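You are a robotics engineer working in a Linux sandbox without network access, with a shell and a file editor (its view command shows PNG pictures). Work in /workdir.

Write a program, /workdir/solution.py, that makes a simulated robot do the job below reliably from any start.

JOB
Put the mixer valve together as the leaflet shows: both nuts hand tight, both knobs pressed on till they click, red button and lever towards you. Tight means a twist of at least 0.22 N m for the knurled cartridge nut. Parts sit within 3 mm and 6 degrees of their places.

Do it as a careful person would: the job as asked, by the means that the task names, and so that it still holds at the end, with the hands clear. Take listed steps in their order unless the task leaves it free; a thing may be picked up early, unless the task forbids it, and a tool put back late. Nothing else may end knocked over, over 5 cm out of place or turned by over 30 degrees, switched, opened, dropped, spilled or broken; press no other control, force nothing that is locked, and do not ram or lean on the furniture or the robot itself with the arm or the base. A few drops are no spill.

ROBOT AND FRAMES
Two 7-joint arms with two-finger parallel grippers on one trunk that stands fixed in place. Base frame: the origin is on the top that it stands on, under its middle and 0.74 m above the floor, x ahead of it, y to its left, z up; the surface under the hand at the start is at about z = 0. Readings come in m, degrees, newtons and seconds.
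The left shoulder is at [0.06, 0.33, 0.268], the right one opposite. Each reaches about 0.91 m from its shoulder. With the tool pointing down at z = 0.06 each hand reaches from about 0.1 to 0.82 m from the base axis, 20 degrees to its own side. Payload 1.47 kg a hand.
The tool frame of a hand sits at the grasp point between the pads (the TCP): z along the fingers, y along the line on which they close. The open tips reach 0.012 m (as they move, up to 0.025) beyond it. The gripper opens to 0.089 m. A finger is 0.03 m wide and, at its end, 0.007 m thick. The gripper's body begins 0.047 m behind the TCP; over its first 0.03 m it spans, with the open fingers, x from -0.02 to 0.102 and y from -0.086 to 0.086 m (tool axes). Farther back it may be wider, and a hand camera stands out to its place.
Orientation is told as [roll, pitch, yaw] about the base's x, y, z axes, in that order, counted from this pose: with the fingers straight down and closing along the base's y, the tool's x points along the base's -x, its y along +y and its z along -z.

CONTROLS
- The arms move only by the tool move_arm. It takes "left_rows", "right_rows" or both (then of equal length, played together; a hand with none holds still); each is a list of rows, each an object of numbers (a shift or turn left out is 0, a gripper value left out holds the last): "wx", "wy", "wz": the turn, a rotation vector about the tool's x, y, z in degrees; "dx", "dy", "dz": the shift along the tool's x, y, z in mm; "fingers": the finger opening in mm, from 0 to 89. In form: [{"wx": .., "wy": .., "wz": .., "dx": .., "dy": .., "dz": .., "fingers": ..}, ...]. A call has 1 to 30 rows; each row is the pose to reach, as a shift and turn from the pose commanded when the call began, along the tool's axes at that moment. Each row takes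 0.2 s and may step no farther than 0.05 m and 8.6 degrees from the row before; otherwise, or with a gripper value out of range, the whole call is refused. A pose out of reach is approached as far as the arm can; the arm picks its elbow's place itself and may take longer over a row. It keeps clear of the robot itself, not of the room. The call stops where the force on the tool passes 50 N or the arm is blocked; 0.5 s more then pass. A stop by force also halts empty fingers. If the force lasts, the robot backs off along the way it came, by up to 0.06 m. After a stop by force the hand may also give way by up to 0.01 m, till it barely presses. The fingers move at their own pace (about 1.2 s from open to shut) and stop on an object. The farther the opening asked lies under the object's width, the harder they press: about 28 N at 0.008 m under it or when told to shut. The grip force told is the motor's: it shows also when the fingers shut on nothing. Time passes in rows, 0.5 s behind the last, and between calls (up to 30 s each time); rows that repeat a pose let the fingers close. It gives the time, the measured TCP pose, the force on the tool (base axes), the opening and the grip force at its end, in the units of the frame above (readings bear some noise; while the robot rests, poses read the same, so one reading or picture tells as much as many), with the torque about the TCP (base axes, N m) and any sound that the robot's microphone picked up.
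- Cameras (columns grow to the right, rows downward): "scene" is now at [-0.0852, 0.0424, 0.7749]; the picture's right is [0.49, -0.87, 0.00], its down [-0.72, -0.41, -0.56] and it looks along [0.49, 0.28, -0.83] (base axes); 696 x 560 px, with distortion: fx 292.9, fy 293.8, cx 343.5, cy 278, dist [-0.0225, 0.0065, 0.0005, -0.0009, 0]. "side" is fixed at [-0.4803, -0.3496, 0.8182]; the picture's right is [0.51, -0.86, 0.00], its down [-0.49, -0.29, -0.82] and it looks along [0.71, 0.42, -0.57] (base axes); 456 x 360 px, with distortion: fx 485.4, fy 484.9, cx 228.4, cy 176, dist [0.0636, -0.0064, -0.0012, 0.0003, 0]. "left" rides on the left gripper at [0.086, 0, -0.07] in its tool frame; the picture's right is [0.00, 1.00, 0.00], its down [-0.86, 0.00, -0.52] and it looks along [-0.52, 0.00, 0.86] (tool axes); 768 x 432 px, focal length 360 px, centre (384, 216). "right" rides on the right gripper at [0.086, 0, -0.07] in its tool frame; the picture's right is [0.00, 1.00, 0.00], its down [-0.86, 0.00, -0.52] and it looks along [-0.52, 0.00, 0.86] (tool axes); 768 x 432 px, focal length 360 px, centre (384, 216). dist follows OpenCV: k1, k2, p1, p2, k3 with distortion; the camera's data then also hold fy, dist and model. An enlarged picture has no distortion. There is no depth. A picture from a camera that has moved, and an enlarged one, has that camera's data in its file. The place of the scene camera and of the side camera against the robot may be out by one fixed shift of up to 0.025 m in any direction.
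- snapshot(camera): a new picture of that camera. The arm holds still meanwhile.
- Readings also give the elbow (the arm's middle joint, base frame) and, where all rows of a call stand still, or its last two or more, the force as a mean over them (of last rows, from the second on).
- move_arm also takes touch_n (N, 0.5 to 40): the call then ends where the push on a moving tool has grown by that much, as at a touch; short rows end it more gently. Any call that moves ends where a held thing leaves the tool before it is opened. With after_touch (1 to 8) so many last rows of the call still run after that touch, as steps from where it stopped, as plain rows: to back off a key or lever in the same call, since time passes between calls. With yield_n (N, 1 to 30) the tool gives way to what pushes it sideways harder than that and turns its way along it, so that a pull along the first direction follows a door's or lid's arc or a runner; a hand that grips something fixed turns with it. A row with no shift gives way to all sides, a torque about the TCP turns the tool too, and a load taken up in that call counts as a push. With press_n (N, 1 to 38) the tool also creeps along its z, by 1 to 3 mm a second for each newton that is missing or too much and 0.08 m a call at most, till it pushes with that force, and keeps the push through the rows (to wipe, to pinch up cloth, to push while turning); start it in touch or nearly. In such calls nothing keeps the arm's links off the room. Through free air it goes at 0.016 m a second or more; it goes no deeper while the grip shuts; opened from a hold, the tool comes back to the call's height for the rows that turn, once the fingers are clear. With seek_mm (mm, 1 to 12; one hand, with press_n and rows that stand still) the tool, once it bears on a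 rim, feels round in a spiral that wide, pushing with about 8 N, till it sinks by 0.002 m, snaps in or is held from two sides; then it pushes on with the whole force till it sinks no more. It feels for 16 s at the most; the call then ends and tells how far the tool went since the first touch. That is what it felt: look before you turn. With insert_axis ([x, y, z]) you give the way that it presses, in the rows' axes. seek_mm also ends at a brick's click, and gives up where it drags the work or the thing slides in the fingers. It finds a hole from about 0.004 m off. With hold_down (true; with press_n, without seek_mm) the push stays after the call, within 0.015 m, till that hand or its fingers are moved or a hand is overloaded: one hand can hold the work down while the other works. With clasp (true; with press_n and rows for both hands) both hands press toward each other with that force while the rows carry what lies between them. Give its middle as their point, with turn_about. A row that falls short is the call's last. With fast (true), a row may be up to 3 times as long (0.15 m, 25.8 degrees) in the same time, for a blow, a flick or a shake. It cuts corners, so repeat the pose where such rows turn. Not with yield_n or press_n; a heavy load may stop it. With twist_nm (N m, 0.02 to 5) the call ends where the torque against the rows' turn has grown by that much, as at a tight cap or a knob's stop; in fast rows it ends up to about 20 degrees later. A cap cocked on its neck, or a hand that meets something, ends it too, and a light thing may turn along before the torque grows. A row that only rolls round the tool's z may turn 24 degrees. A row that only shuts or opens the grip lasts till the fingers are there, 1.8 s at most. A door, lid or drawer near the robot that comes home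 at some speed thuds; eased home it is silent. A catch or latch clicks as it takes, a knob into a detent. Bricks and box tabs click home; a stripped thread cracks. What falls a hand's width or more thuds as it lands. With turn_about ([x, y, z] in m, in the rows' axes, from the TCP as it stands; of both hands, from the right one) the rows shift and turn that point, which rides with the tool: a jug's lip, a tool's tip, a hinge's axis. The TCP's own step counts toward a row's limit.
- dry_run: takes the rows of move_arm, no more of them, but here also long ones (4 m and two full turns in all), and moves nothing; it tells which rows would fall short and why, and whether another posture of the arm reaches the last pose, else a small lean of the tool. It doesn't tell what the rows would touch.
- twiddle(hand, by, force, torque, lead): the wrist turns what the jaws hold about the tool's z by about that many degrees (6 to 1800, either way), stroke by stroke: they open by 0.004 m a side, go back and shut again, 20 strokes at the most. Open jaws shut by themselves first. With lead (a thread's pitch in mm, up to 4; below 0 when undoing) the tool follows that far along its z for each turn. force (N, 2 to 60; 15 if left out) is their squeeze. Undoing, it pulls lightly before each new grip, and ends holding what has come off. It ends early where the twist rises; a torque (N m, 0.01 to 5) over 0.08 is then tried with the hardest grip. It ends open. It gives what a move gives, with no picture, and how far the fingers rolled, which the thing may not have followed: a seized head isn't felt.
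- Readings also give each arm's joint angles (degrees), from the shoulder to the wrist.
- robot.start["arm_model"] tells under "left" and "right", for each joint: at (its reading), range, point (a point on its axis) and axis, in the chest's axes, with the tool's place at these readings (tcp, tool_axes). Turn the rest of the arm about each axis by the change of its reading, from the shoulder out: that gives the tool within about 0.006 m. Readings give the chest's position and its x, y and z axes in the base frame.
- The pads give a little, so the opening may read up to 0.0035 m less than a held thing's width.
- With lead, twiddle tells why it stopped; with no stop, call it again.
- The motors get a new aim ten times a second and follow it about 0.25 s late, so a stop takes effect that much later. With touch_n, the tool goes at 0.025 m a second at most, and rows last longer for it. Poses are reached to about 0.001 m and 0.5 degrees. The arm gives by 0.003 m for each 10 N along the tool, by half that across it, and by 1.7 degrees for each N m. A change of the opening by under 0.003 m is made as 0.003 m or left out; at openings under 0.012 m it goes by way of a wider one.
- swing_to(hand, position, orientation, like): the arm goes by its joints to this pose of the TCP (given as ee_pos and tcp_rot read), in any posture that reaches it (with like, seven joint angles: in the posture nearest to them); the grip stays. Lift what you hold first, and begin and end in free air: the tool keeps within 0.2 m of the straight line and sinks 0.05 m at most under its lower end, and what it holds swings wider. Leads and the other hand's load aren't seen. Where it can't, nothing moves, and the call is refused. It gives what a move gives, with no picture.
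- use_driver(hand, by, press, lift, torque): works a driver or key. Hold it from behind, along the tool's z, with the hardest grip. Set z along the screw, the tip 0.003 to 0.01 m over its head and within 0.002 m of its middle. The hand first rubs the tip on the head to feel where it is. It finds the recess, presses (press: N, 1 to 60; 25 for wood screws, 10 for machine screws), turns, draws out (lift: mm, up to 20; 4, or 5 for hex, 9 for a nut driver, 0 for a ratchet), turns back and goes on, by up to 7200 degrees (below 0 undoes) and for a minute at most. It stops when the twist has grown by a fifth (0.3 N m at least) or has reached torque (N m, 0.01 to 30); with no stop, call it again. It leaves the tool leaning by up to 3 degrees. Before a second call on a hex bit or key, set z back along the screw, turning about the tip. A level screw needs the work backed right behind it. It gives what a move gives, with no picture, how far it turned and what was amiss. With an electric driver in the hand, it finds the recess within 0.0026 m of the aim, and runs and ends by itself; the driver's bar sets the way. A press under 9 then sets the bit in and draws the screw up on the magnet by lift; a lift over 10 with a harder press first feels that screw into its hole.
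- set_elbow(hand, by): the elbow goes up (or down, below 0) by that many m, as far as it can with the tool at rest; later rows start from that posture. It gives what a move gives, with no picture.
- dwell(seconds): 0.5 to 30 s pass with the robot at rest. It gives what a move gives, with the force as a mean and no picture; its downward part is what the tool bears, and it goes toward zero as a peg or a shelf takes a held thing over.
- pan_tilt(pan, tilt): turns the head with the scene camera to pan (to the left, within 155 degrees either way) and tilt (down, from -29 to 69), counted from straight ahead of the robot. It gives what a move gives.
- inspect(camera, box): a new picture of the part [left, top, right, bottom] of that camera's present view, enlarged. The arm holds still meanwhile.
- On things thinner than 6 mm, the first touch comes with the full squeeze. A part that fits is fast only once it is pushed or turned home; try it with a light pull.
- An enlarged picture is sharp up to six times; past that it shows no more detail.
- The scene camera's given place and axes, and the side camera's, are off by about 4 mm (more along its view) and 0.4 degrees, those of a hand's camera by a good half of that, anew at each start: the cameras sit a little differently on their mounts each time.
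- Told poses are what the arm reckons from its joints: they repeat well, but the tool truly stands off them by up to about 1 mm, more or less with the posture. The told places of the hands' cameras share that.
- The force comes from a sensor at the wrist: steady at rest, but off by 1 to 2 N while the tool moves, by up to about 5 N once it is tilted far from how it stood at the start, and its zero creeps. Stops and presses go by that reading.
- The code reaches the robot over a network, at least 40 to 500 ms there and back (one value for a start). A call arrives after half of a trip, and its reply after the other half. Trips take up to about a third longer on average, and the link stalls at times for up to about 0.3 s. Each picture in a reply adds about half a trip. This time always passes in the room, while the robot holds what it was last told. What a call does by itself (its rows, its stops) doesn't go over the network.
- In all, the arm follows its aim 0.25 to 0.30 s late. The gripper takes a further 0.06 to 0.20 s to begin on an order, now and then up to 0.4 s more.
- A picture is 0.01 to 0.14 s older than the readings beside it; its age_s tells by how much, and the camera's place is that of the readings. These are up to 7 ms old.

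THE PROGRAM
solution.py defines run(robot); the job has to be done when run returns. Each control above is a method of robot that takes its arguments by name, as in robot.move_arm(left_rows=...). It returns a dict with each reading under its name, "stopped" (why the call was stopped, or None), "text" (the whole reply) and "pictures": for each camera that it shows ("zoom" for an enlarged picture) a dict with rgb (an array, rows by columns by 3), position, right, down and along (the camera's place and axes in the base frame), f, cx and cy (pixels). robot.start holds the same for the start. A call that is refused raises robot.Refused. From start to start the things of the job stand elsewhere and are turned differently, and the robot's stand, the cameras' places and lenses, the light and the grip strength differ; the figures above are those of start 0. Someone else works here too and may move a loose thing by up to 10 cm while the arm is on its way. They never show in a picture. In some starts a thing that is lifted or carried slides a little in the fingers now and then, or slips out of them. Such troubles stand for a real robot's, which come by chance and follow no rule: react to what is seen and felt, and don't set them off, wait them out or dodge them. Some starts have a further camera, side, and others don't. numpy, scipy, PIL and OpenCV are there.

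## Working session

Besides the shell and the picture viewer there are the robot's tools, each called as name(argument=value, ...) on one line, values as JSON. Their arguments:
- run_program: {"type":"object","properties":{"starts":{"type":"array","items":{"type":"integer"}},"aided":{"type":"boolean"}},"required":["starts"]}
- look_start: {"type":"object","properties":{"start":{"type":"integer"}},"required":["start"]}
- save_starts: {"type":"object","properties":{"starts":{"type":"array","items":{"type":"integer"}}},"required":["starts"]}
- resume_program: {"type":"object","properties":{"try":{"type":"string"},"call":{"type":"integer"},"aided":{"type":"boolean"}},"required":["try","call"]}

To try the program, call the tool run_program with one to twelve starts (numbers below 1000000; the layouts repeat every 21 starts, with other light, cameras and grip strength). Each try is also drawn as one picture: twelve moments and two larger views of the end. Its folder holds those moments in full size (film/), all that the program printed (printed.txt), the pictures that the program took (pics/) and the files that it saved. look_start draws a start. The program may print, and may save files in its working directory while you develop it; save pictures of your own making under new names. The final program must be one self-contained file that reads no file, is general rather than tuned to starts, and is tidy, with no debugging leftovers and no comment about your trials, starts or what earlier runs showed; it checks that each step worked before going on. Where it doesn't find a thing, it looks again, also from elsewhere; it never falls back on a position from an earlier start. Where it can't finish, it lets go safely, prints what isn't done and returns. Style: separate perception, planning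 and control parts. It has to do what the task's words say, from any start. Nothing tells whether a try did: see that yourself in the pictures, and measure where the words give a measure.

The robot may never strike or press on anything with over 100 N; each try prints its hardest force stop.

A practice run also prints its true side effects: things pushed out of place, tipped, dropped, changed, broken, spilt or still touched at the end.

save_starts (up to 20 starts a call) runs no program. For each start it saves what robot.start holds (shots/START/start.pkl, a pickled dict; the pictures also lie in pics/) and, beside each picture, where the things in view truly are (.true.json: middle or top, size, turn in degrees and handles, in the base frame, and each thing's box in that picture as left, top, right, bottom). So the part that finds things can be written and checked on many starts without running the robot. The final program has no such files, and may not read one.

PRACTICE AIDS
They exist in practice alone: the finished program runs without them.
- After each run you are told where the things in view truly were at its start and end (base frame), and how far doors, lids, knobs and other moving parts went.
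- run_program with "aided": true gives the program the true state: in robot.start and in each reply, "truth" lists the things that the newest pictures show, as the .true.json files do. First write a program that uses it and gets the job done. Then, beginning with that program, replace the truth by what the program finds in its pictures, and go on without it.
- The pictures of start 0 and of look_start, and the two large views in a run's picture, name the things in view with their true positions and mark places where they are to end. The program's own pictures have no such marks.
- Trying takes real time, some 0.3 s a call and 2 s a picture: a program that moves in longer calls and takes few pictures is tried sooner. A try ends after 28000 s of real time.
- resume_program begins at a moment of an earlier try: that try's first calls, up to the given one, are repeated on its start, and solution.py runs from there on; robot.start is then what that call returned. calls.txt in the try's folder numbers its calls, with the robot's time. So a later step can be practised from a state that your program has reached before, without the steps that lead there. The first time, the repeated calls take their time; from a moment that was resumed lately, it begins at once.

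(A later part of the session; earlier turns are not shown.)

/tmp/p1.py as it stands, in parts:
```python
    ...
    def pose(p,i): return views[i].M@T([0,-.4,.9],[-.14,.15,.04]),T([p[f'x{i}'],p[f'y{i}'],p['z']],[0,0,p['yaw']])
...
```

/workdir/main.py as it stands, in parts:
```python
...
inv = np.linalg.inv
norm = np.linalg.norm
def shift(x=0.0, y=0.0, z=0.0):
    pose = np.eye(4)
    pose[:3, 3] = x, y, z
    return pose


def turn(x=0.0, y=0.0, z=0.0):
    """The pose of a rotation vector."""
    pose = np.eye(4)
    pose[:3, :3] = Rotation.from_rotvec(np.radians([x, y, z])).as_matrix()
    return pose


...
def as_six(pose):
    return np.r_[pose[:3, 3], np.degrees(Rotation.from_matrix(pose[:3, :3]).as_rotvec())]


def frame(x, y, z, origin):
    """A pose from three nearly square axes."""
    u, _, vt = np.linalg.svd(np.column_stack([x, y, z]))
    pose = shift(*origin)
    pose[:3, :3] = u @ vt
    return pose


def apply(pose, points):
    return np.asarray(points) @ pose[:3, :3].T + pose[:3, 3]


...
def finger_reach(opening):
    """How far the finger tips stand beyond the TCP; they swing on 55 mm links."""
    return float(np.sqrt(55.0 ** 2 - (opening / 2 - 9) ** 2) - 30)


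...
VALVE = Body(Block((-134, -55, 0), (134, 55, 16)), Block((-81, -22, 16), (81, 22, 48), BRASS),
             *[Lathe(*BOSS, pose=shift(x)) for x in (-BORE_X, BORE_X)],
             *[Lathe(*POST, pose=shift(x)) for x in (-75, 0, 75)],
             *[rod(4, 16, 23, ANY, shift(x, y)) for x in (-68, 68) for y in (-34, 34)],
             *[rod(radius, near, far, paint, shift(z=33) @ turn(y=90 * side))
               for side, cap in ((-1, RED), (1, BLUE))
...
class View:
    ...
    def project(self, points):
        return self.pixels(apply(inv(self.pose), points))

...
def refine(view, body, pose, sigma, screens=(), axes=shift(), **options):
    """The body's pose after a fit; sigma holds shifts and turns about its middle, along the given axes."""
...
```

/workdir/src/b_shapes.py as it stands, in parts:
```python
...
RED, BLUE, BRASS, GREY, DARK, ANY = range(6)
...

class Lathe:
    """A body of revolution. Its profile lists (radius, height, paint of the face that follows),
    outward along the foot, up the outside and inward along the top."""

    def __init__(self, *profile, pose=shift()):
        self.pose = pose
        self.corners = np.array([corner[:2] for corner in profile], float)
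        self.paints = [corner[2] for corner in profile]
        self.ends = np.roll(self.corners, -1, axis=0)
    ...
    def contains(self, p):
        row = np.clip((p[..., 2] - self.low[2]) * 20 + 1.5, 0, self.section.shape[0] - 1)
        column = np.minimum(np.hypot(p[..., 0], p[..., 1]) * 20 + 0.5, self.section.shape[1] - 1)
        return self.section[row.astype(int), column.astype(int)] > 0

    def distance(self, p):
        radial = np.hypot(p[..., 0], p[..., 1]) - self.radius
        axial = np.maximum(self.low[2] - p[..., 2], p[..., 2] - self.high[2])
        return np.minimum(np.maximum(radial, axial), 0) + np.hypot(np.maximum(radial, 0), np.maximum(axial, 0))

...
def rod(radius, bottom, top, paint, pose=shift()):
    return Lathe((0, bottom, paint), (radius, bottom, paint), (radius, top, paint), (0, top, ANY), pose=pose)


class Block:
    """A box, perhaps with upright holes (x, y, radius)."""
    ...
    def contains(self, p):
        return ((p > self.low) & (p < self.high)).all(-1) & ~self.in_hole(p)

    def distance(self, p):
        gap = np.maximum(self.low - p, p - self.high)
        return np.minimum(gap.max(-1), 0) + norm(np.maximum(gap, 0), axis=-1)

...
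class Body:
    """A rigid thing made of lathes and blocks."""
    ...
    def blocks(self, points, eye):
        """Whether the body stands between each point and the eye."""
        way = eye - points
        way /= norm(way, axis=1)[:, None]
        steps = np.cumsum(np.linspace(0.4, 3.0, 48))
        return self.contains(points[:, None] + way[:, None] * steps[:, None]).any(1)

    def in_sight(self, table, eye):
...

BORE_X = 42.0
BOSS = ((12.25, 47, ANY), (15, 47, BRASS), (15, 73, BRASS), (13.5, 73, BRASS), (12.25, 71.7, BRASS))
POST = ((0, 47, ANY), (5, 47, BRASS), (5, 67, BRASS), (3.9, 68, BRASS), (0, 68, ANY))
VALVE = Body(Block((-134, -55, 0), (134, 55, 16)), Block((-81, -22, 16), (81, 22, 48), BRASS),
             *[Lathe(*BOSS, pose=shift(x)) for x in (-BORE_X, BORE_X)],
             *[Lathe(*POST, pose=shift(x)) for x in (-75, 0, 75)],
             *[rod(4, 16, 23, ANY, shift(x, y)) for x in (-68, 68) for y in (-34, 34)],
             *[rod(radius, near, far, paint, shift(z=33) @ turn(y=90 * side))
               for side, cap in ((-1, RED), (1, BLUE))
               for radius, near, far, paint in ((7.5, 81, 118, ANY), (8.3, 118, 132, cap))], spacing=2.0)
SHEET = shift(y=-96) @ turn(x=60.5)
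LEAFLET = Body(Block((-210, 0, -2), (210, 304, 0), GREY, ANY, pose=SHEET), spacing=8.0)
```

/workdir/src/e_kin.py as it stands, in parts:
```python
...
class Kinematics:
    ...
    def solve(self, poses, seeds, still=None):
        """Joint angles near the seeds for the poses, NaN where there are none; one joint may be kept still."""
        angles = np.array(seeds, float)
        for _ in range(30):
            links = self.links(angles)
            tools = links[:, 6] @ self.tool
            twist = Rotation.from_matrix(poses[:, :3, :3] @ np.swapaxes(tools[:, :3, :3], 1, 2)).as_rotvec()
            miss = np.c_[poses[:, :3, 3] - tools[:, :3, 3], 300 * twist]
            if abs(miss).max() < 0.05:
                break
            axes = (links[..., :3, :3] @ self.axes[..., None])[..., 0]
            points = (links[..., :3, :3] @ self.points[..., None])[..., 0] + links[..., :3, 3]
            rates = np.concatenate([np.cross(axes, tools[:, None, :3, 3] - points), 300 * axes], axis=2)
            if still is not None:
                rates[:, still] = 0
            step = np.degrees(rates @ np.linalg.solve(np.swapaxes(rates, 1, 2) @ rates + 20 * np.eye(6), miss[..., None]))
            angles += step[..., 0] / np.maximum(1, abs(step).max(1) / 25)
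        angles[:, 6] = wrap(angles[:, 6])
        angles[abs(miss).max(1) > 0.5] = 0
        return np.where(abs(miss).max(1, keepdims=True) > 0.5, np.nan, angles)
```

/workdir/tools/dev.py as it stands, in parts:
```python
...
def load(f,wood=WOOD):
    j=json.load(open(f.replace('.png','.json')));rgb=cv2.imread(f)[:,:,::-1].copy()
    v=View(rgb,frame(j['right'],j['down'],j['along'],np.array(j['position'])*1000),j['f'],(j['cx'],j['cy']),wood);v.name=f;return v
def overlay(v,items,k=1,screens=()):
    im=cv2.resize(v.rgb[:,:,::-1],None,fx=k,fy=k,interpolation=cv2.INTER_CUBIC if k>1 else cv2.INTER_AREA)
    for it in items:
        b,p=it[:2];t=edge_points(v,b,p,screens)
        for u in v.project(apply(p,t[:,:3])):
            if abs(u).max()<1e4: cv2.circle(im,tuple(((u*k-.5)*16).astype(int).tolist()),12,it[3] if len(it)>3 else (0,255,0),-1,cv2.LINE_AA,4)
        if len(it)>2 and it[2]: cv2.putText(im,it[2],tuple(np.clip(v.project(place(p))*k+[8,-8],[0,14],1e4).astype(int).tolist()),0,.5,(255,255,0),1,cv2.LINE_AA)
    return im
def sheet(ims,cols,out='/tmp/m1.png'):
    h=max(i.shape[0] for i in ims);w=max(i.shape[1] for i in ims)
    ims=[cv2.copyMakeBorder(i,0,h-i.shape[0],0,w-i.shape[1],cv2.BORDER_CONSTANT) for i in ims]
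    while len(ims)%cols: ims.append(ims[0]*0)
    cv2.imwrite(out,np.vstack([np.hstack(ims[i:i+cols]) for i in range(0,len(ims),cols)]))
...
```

View /tmp/m1.png

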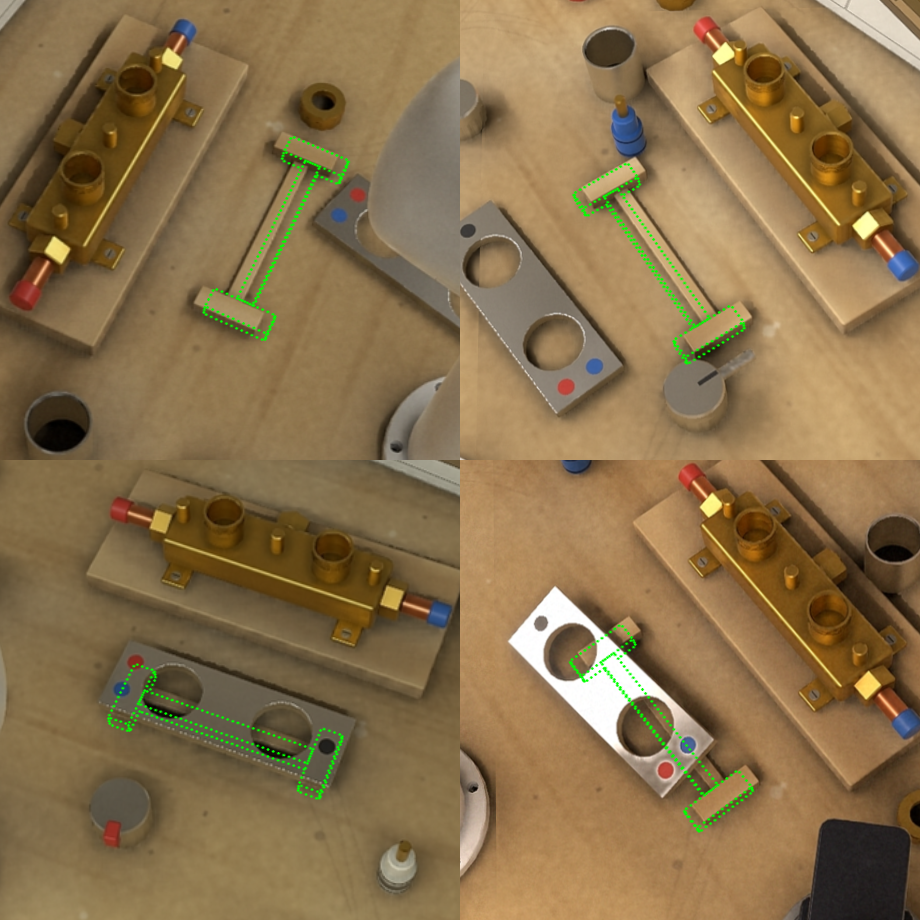

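```bash
cd /workdir; ls runs/004_start0/pics | grep png | tr '\n' ' '; cat > /tmp/t4.py <<'E'
import sys;sys.path.insert(0,'/workdir/tools')
from dev import *
V0=shift(395.3,140.9)@turn(z=-135)
for f in sorted(glob.glob('/workdir/runs/004_start0/pics/*.png')):
    v=load(f);print(f[-12:],round(v.focal),apply(inv(V0),v.eye),v.pose[:3,2]@V0[:3,:3],v.project(apply(V0,[0,0,50])))
E
python3 /tmp/t4.py
```

```text
000_left.png 000_right.png 000_scene.png 000_side.png 004_left.png 005_zoom.png 006_zoom.png 008_left.png 009_zoom.png 010_zoom.png 012_left.png 013_zoom.png 014_zoom.png 017_left.png 018_zoom.png 019_zoom.png 021_left.png 022_zoom.png 023_zoom.png 026_left.png 027_zoom.png 028_zoom.png 030_left.png 031_zoom.png 032_zoom.png 000_left.png 360 [-196.29 -323.29  407.8 ] [-0.36  0.37 -0.86] [  9.58 106.29]
00_right.png 360 [131.66  -0.85 421.3 ] [-0.36  0.37 -0.86] [475.23 106.75]
00_scene.png 293 [ 409.41 -270.11  774.9 ] [-0.54  0.15 -0.83] [394.95 285.37]
000_side.png 485 [ 965.98 -272.31  818.2 ] [-0.8   0.2  -0.57] [238.37 200.59]
004_left.png 360 [  3.25 -82.87 269.1 ] [ 0.    0.52 -0.86] [389.54 149.64]
005_zoom.png 1672 [  3.25 -82.87 269.1 ] [ 0.    0.52 -0.86] [744.25 170.07]
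006_zoom.png 1676 [  3.18 -82.94 269.1 ] [ 0.    0.52 -0.86] [ 81.14 163.44]
008_left.png 360 [  2.97 -82.73 209.1 ] [ 0.    0.52 -0.86] [390.15 193.08]
009_zoom.png 1285 [  3.04 -82.8  209.1 ] [ 0.    0.52 -0.86] [747.31 157.54]
010_zoom.png 1285 [  3.04 -82.8  209.1 ] [-0.    0.52 -0.86] [ 79.42 150.17]
012_left.png 360 [ 62.93 -57.7  209.1 ] [-0.36  0.37 -0.86] [391.83 197.46]
013_zoom.png 1161 [ 62.93 -57.7  209.2 ] [-0.36  0.37 -0.86] [641.63 381.63]
014_zoom.png 1411 [ 62.86 -57.77 209.2 ] [-0.36  0.37 -0.86] [179.41 -37.21]
017_left.png 360 [ 74.1 -43.7 208.9] [-0.43  0.28 -0.86] [390.82 199.82]
018_zoom.png 1138 [ 74.03 -43.63 209.  ] [-0.43  0.28 -0.86] [584.73 423.82]
019_zoom.png 1425 [ 74.03 -43.63 209.  ] [-0.43  0.28 -0.86] [233.85 -67.66]
021_left.png 360 [-44.34 -68.8  229.9 ] [ 0.28  0.43 -0.86] [385.24 174.65]
022_zoom.png 1519 [-44.34 -68.8  229.9 ] [ 0.28  0.43 -0.86] [684.63 -17.61]
023_zoom.png 1336 [-44.26 -68.73 229.8 ] [ 0.28  0.43 -0.86] [123.48 310.66]
026_left.png 360 [-81.39 -14.07 208.8 ] [ 0.51  0.1  -0.85] [379.61 192.09]
027_zoom.png 1454 [-81.39 -14.21 208.8 ] [ 0.51  0.1  -0.85] [ 449.9  -148.75]
028_zoom.png 1119 [-81.39 -14.21 208.9 ] [ 0.51  0.1  -0.85] [314.95 426.18]
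030_left.png 360 [-68.94  49.85 208.9 ] [ 0.44 -0.28 -0.85] [375.7  195.74]
031_zoom.png 1440 [-68.94  49.85 209.  ] [ 0.44 -0.28 -0.85] [178.39 -97.33]
032_zoom.png 1152 [-69.01  49.92 209.  ] [ 0.44 -0.28 -0.85] [545.56 396.41]
```

```bash
cd /workdir; cat > /tmp/t4.py <<'E'
import sys;sys.path.insert(0,'/workdir/tools')
from dev import *
V0=shift(395.3,140.9)@turn(z=-135)
ims=[]
for n in ('009','010','032','028'):
    v=load(f'/workdir/runs/004_start0/pics/{n}_zoom.png')
    V=refine(v,VALVE,V0,[3,3,3,.5,.5,.5],windows=(4,3,2,1.2,.7,.45,.45));print(as_six(inv(V0)@V))
    ims.append(overlay(v,[(VALVE,V)],1.3))
sheet(ims,2)
E
python3 /tmp/t4.py
```

```text
[-0.44  1.81 -1.82 -0.01 -0.07 -0.34]
[-0.77  1.51 -1.47 -0.08 -0.12 -0.26]
[-0.93  0.56 -1.86 -0.15 -0.28 -0.04]
[-0.69  0.95 -1.51 -0.21 -0.09 -0.3 ]
```

View /tmp/m1.png

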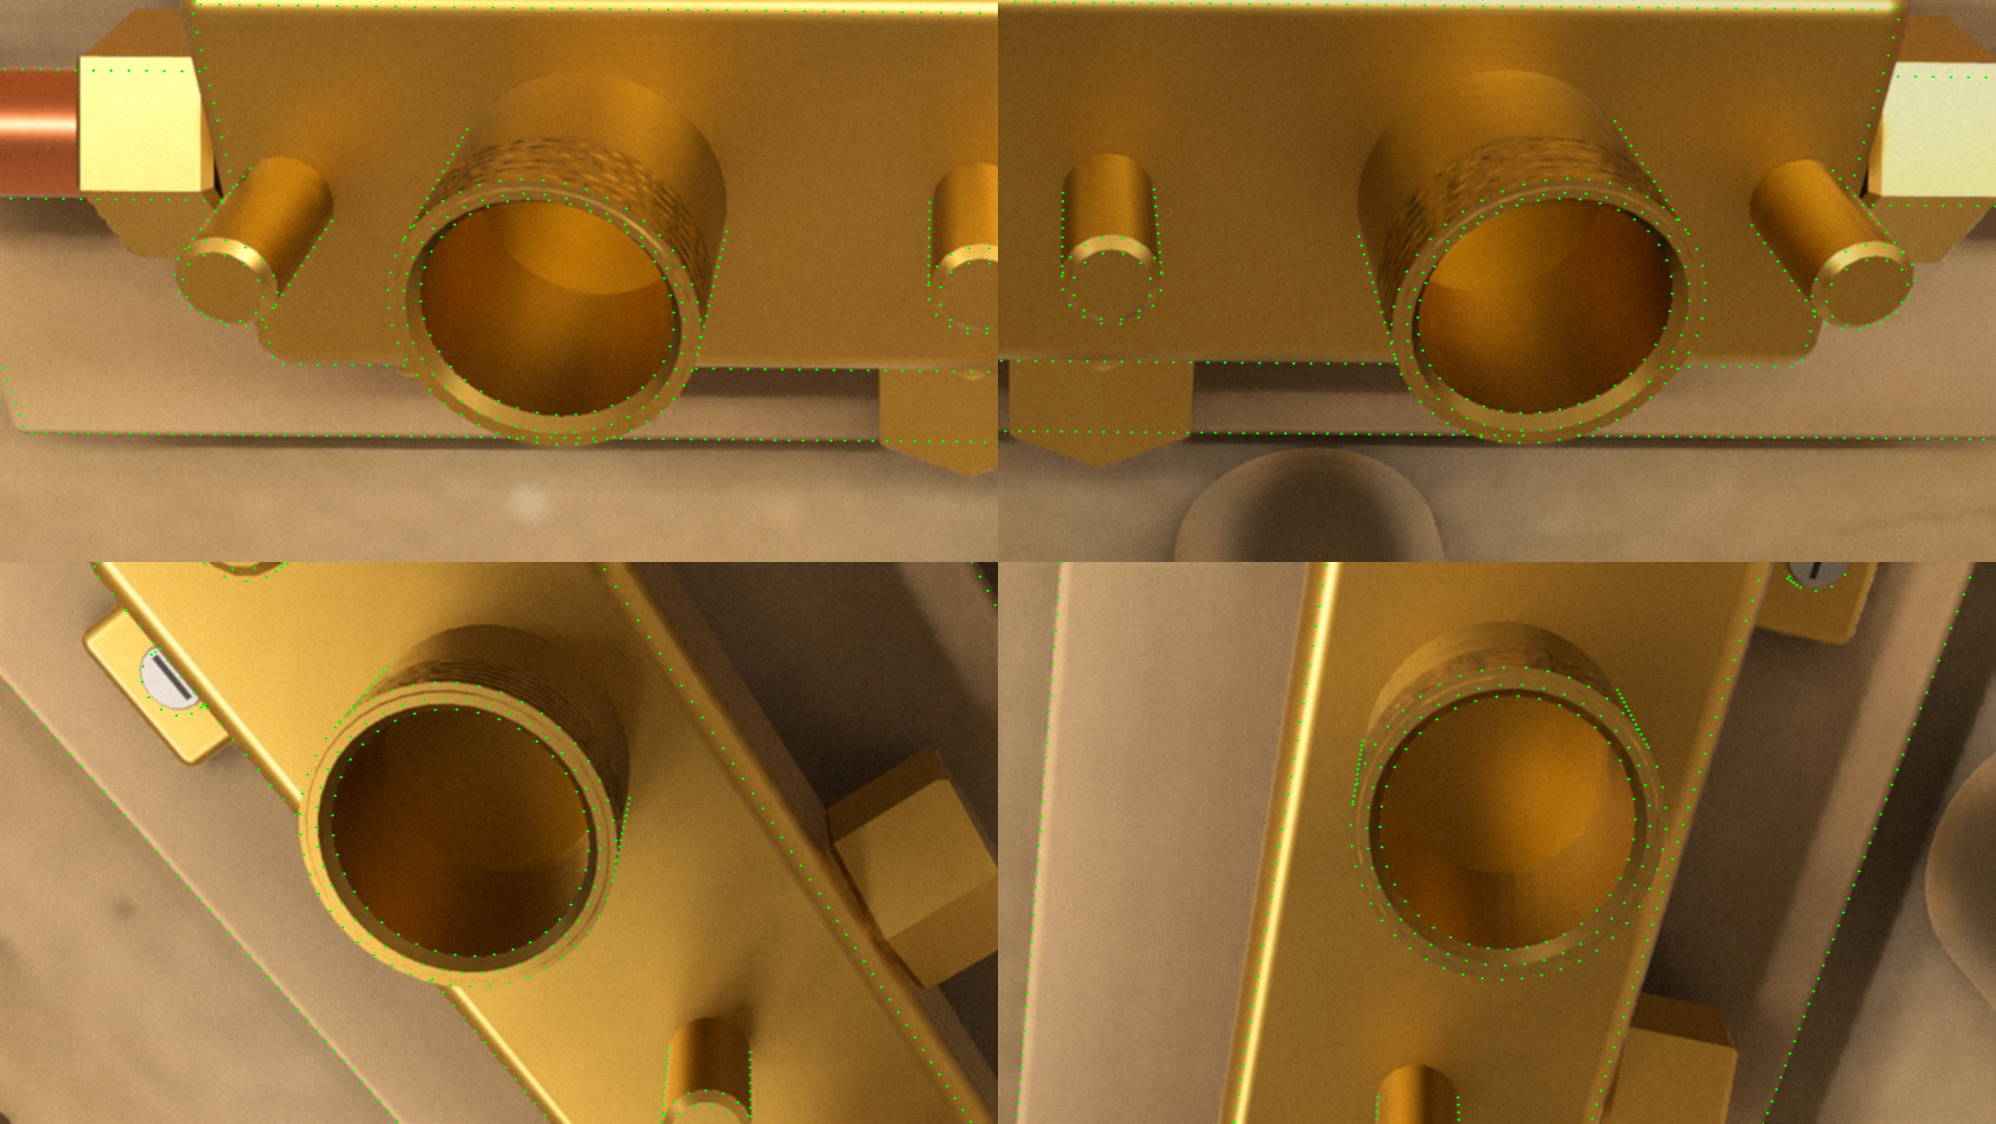

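```bash
cd /workdir; ls runs/011_start0 runs/012_start0; grep -v "^   " runs/011_start0/printed.txt | cut -c1-520 | tail -42
```

```text
runs/011_start0:
calls.txt
film
film.png
pics
printed.txt
solution.py

runs/012_start0:
calls.txt
film
film.png
pics
printed.txt
solution.py
ring down 287.5 [605.  390.8  25.7] [0.2, 0.0, -135.2] F [0.2, 0.2, -0.1] M [-0.02, 0.0, 0.01] w 0.0444 0.0 None []
grip 288.9 [605.  390.8  25.8] [0.2, 0.0, -135.2] F [0.2, 0.2, 0.2] M [-0.03, 0.02, 0.01] w 0.0296 27.8 None []
ins 295.6 [425.1 170.5 107.6] [0.2, 0.0, -135.2] F [0.1, 0.1, 0.6] M [0.0, 0.01, 0.02] w 0.0296 28.2 stopped in row 2 (left hand): the force on the tool changed by as much as was asked; the commanded pose now lies on the row's line, as far along as the tool got []
sleeve down 304.6 [484.5 101.9  49.9] [0.2, 0.0, -135.2] F [0.2, 0.0, 0.1] M [0.01, 0.03, 0.02] w 0.0555 0.1 None []
grip 306.6 [484.6 101.8  50.2] [0.2, 0.0, -135.2] F [0.2, 0.0, 0.0] M [0.01, 0.01, 0.02] w 0.0425 26.6 None []
ins 315.0 [425.7 170.3  98.4] [0.1, 0.0, -134.8] F [0.2, 0.5, 0.7] M [0.01, 0.02, 0.01] w 0.0425 26.9 stopped in row 2 (left hand): the force on the tool changed by as much as was asked; the commanded pose now lies on the row's line, as far along as the tool got []
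sleeve down 327.3 [ 241. -106.   50.] [-0.1, -0.2, -134.8] F [-0.2, -0.1, 0.3] M [0.01, -0.03, 0.01] w 0.0555 0.0 None []
grip 329.2 [ 241.  -106.    50.2] [-0.1, -0.1, -134.8] F [-0.2, -0.2, 0.6] M [0.02, -0.04, 0.01] w 0.0422 27.2 None []
ins 337.4 [366. 111.  98.] [0.0, 0.1, -134.8] F [0.3, 0.1, 0.6] M [0.04, 0.0, 0.01] w 0.0422 27.0 stopped in row 2 (right hand): the force on the tool changed by as much as was asked; the commanded pose now lies on the row's line, as far along as the tool got []
plate down 349.7 [355.4 444.   22.3] [0.1, 0.2, 153.3] F [0.2, 0.0, 0.0] M [0.01, 0.01, 0.0] w 0.0762 0.0 None []
grip 351.6 [355.4 444.   22.4] [0.1, 0.2, 153.3] F [0.0, -0.1, 1.9] M [0.11, 0.29, 0.05] w 0.0559 27.9 None []
ins 359.3 [395.  141.   90.6] [-0.1, 0.0, 44.9] F [0.0, 0.0, 0.5] M [0.15, -0.08, 0.04] w 0.0559 27.2 stopped in row 2 (left hand): the force on the tool changed by as much as was asked; the commanded pose now lies on the row's line, as far along as the tool got []
temperature down 369.7 [508.7 473.   34.3] [0.0, 0.1, -116.0] F [0.2, -0.2, 0.1] M [0.03, 0.01, 0.02] w 0.0596 0.1 None []
grip 371.6 [508.8 473.   34.5] [0.1, 0.1, -116.0] F [0.2, 0.0, 0.0] M [0.0, 0.03, 0.02] w 0.0414 27.3 None []
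ins 379.1 [424.9 170.5 129.7] [-0.2, 0.0, -45.1] F [0.0, 0.0, 0.8] M [0.04, 0.07, 0.01] w 0.0414 27.3 stopped in row 1 (left hand): the force on the tool changed by as much as was asked; the commanded pose now lies on the row's line, as far along as the tool got []
press 381.4 [427.5 167.9 116.4] [-0.3, -0.4, -45.2] F [-6.1, 0.8, 21.9] M [-0.02, 0.3, -0.02] w 0.0414 26.6 None []
```

```bash
cd /workdir; python3 - <<'E'
import re
p='src/b_shapes.py';s=open(p).read()
s=s.replace('''    def distance(self, p):
        gap = np.maximum(self.low - p, p - self.high)
        return np.minimum(gap.max(-1), 0) + norm(np.maximum(gap, 0), axis=-1)
''','''    def distance(self, p):
        return box_distance(p, self.low, self.high)
''')
s=s.replace('''class Lathe:''','''def box_distance(points, low, high):
    gap = np.maximum(low - points, points - high)
    return np.minimum(gap.max(-1), 0) + norm(np.maximum(gap, 0), axis=-1)


class Lathe:''')
s=s.replace('''        way = eye - points
        way /= norm(way, axis=1)[:, None]
        steps = np.cumsum(np.linspace(0.4, 3.0, 48))
        return self.contains(points[:, None] + way[:, None] * steps[:, None]).any(1)
''','''        way = eye - points + 1e-9
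        one, other = (self.low - points) / way, (self.high - points) / way
        enter = np.maximum(np.minimum(one, other).max(1), 0.3 / norm(way, axis=1))
        leave = np.minimum(np.maximum(one, other).min(1), 1)
        hit = enter < leave
        shares = enter[hit, None] + (leave - enter)[hit, None] * np.linspace(0.05, 1, 32) ** 2
        hit[hit] = self.contains(points[hit, None] + way[hit, None] * shares[..., None]).any(1)
        return hit
''')
i=s.index('BORE_X = 42.0')
s=s[:i]+'''BORE_X = 42.0
BOSS = ((12.25, 48, ANY), (15, 48, BRASS), (15, 73, BRASS), (13.5, 73, BRASS), (12.25, 71.7, BRASS))
POST = ((0, 48, ANY), (5, 48, BRASS), (5, 67, BRASS), (3.9, 68, BRASS), (0, 68, ANY))
VALVE_TOP = Body(*[Lathe(*BOSS, pose=shift(x)) for x in (-BORE_X, BORE_X)],
                 *[Lathe(*POST, pose=shift(x)) for x in (-75, 0, 75)])
VALVE = Body(Block((-134, -55, 0), (134, 55, 16)), Block((-81, -22, 16), (81, 22, 48), BRASS),
             Block((-12, 22, 21), (12, 40, 45)), *VALVE_TOP.pieces,
             *[rod(4, 16, 23, ANY, shift(x, y)) for x in (-68, 68) for y in (-34, 34)],
             *[rod(radius, near, far, paint, shift(z=33) @ turn(y=90 * side))
               for side, cap in ((-1, RED), (1, BLUE))
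               for radius, near, far, paint in ((11.5, 81, 95, ANY), (7.5, 95, 118, ANY), (8.3, 118, 132, cap))],
             spacing=2.0)
PLATE_REST = Body(Block((-73, -160, 0), (-55, -104, 12)), Block((75, -160, 0), (93, -104, 12)),
                  Block((-55, -142, 0), (75, -122, 12)))

SHEET = shift(y=-96) @ turn(x=60.5)
LEAFLET = Body(Block((-210, 0, -2), (210, 304, 0), GREY, ANY, pose=SHEET), spacing=8.0)
EASEL = Body(Block((-216, -6, -60), (216, 310, 6), pose=SHEET), Block((-216, -20, 0), (216, 105, 130)))
WALL = Body(Block((-1500, -20, -100), (1500, 300, 1500)))
ARM_FOOT = Body(rod(64, 0, 18, ANY), rod(49, 0, 170, ANY), Block((-115, -30, 0), (-40, 30, 80)))
STAND = Body(rod(51, 0, 46, ANY), rod(39, 46, 90, ANY), Block((-106, -28, 83), (75, 28, 108)),
             rod(37, 83, 108, ANY, shift(-72)))
POLE = Body(rod(21, 0, 680, ANY))
POLE_POSE = shift(-12, 0, 105) @ turn(y=-8.5)


def fingers_body(opening):
    """The two fingers in the tool frame."""
    tip, pad = finger_reach(opening), opening / 2
    sizes = ((15.5, pad, pad + 9, tip - 16, tip + 0.5), (15.5, pad, pad + 14, tip - 42, tip - 16),
             (18, pad - 2, pad + 36, -60, tip - 38))
    return Body(*[Block((-x, inner, back), (x, outer, front), pose=turn(z=side))
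                  for side in (0, 180) for x, inner, outer, back, front in sizes])
'''
open(p,'w').write(s)

p='src/e_kin.py';s=open(p).read()
s=s.replace("        angles[abs(miss).max(1) > 0.5] = 0\n","")
open(p,'w').write(s)
E
cat > /tmp/t5.py <<'E'
import sys;sys.path.insert(0,'/workdir/tools')
from dev import *
ims=[]
for f in sorted(glob.glob('/workdir/runs/006_start0/pics/*.png')):
    v=load(f);print(f[-13:],round(v.focal),v.eye,v.pose[:3,2])
E
python3 /tmp/t5.py
```

```text
/000_left.png 360 [305.5 508.3 407.8] [ 0.52 -0.   -0.86]
000_right.png 360 [301.6  48.4 421.3] [ 0.52 -0.   -0.86]
000_scene.png 293 [-85.2  42.4 774.9] [ 0.49  0.28 -0.83]
/000_side.png 485 [-480.3 -349.6  818.2] [ 0.71  0.42 -0.57]
009_right.png 360 [333.8 -15.5 270.2] [-0.51  0.09 -0.86]
/032_left.png 360 [275.2 142.4 320.1] [-0.45 -0.26 -0.86]
/035_left.png 360 [115.6 244.9 319. ] [-0.09 -0.51 -0.86]
/037_left.png 360 [116.5 244.5 469. ] [-0.09 -0.51 -0.86]
/039_left.png 360 [286.  315.4 318.9] [-0.51 -0.09 -0.85]
/040_side.png 485 [-480.3 -349.6  818.2] [ 0.71  0.42 -0.57]
042_scene.png 293 [-85.2  42.4 774.9] [ 0.49  0.28 -0.83]
```

```bash
cd /workdir; cat > /tmp/t5.py <<'E'
import sys;sys.path.insert(0,'/workdir/tools')
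from dev import *
ims=[]
for n in ('009_right','035_left','037_left','040_side'):
    v=load(f'/workdir/runs/006_start0/pics/{n}.png')
    ims.append(overlay(v,[(STAND,shift()),(POLE,POLE_POSE),(ARM_FOOT,shift(60,330)),(ARM_FOOT,shift(60,-330))],1.2))
sheet(ims,2)
E
python3 /tmp/t5.py
```

```text
(no output)
```

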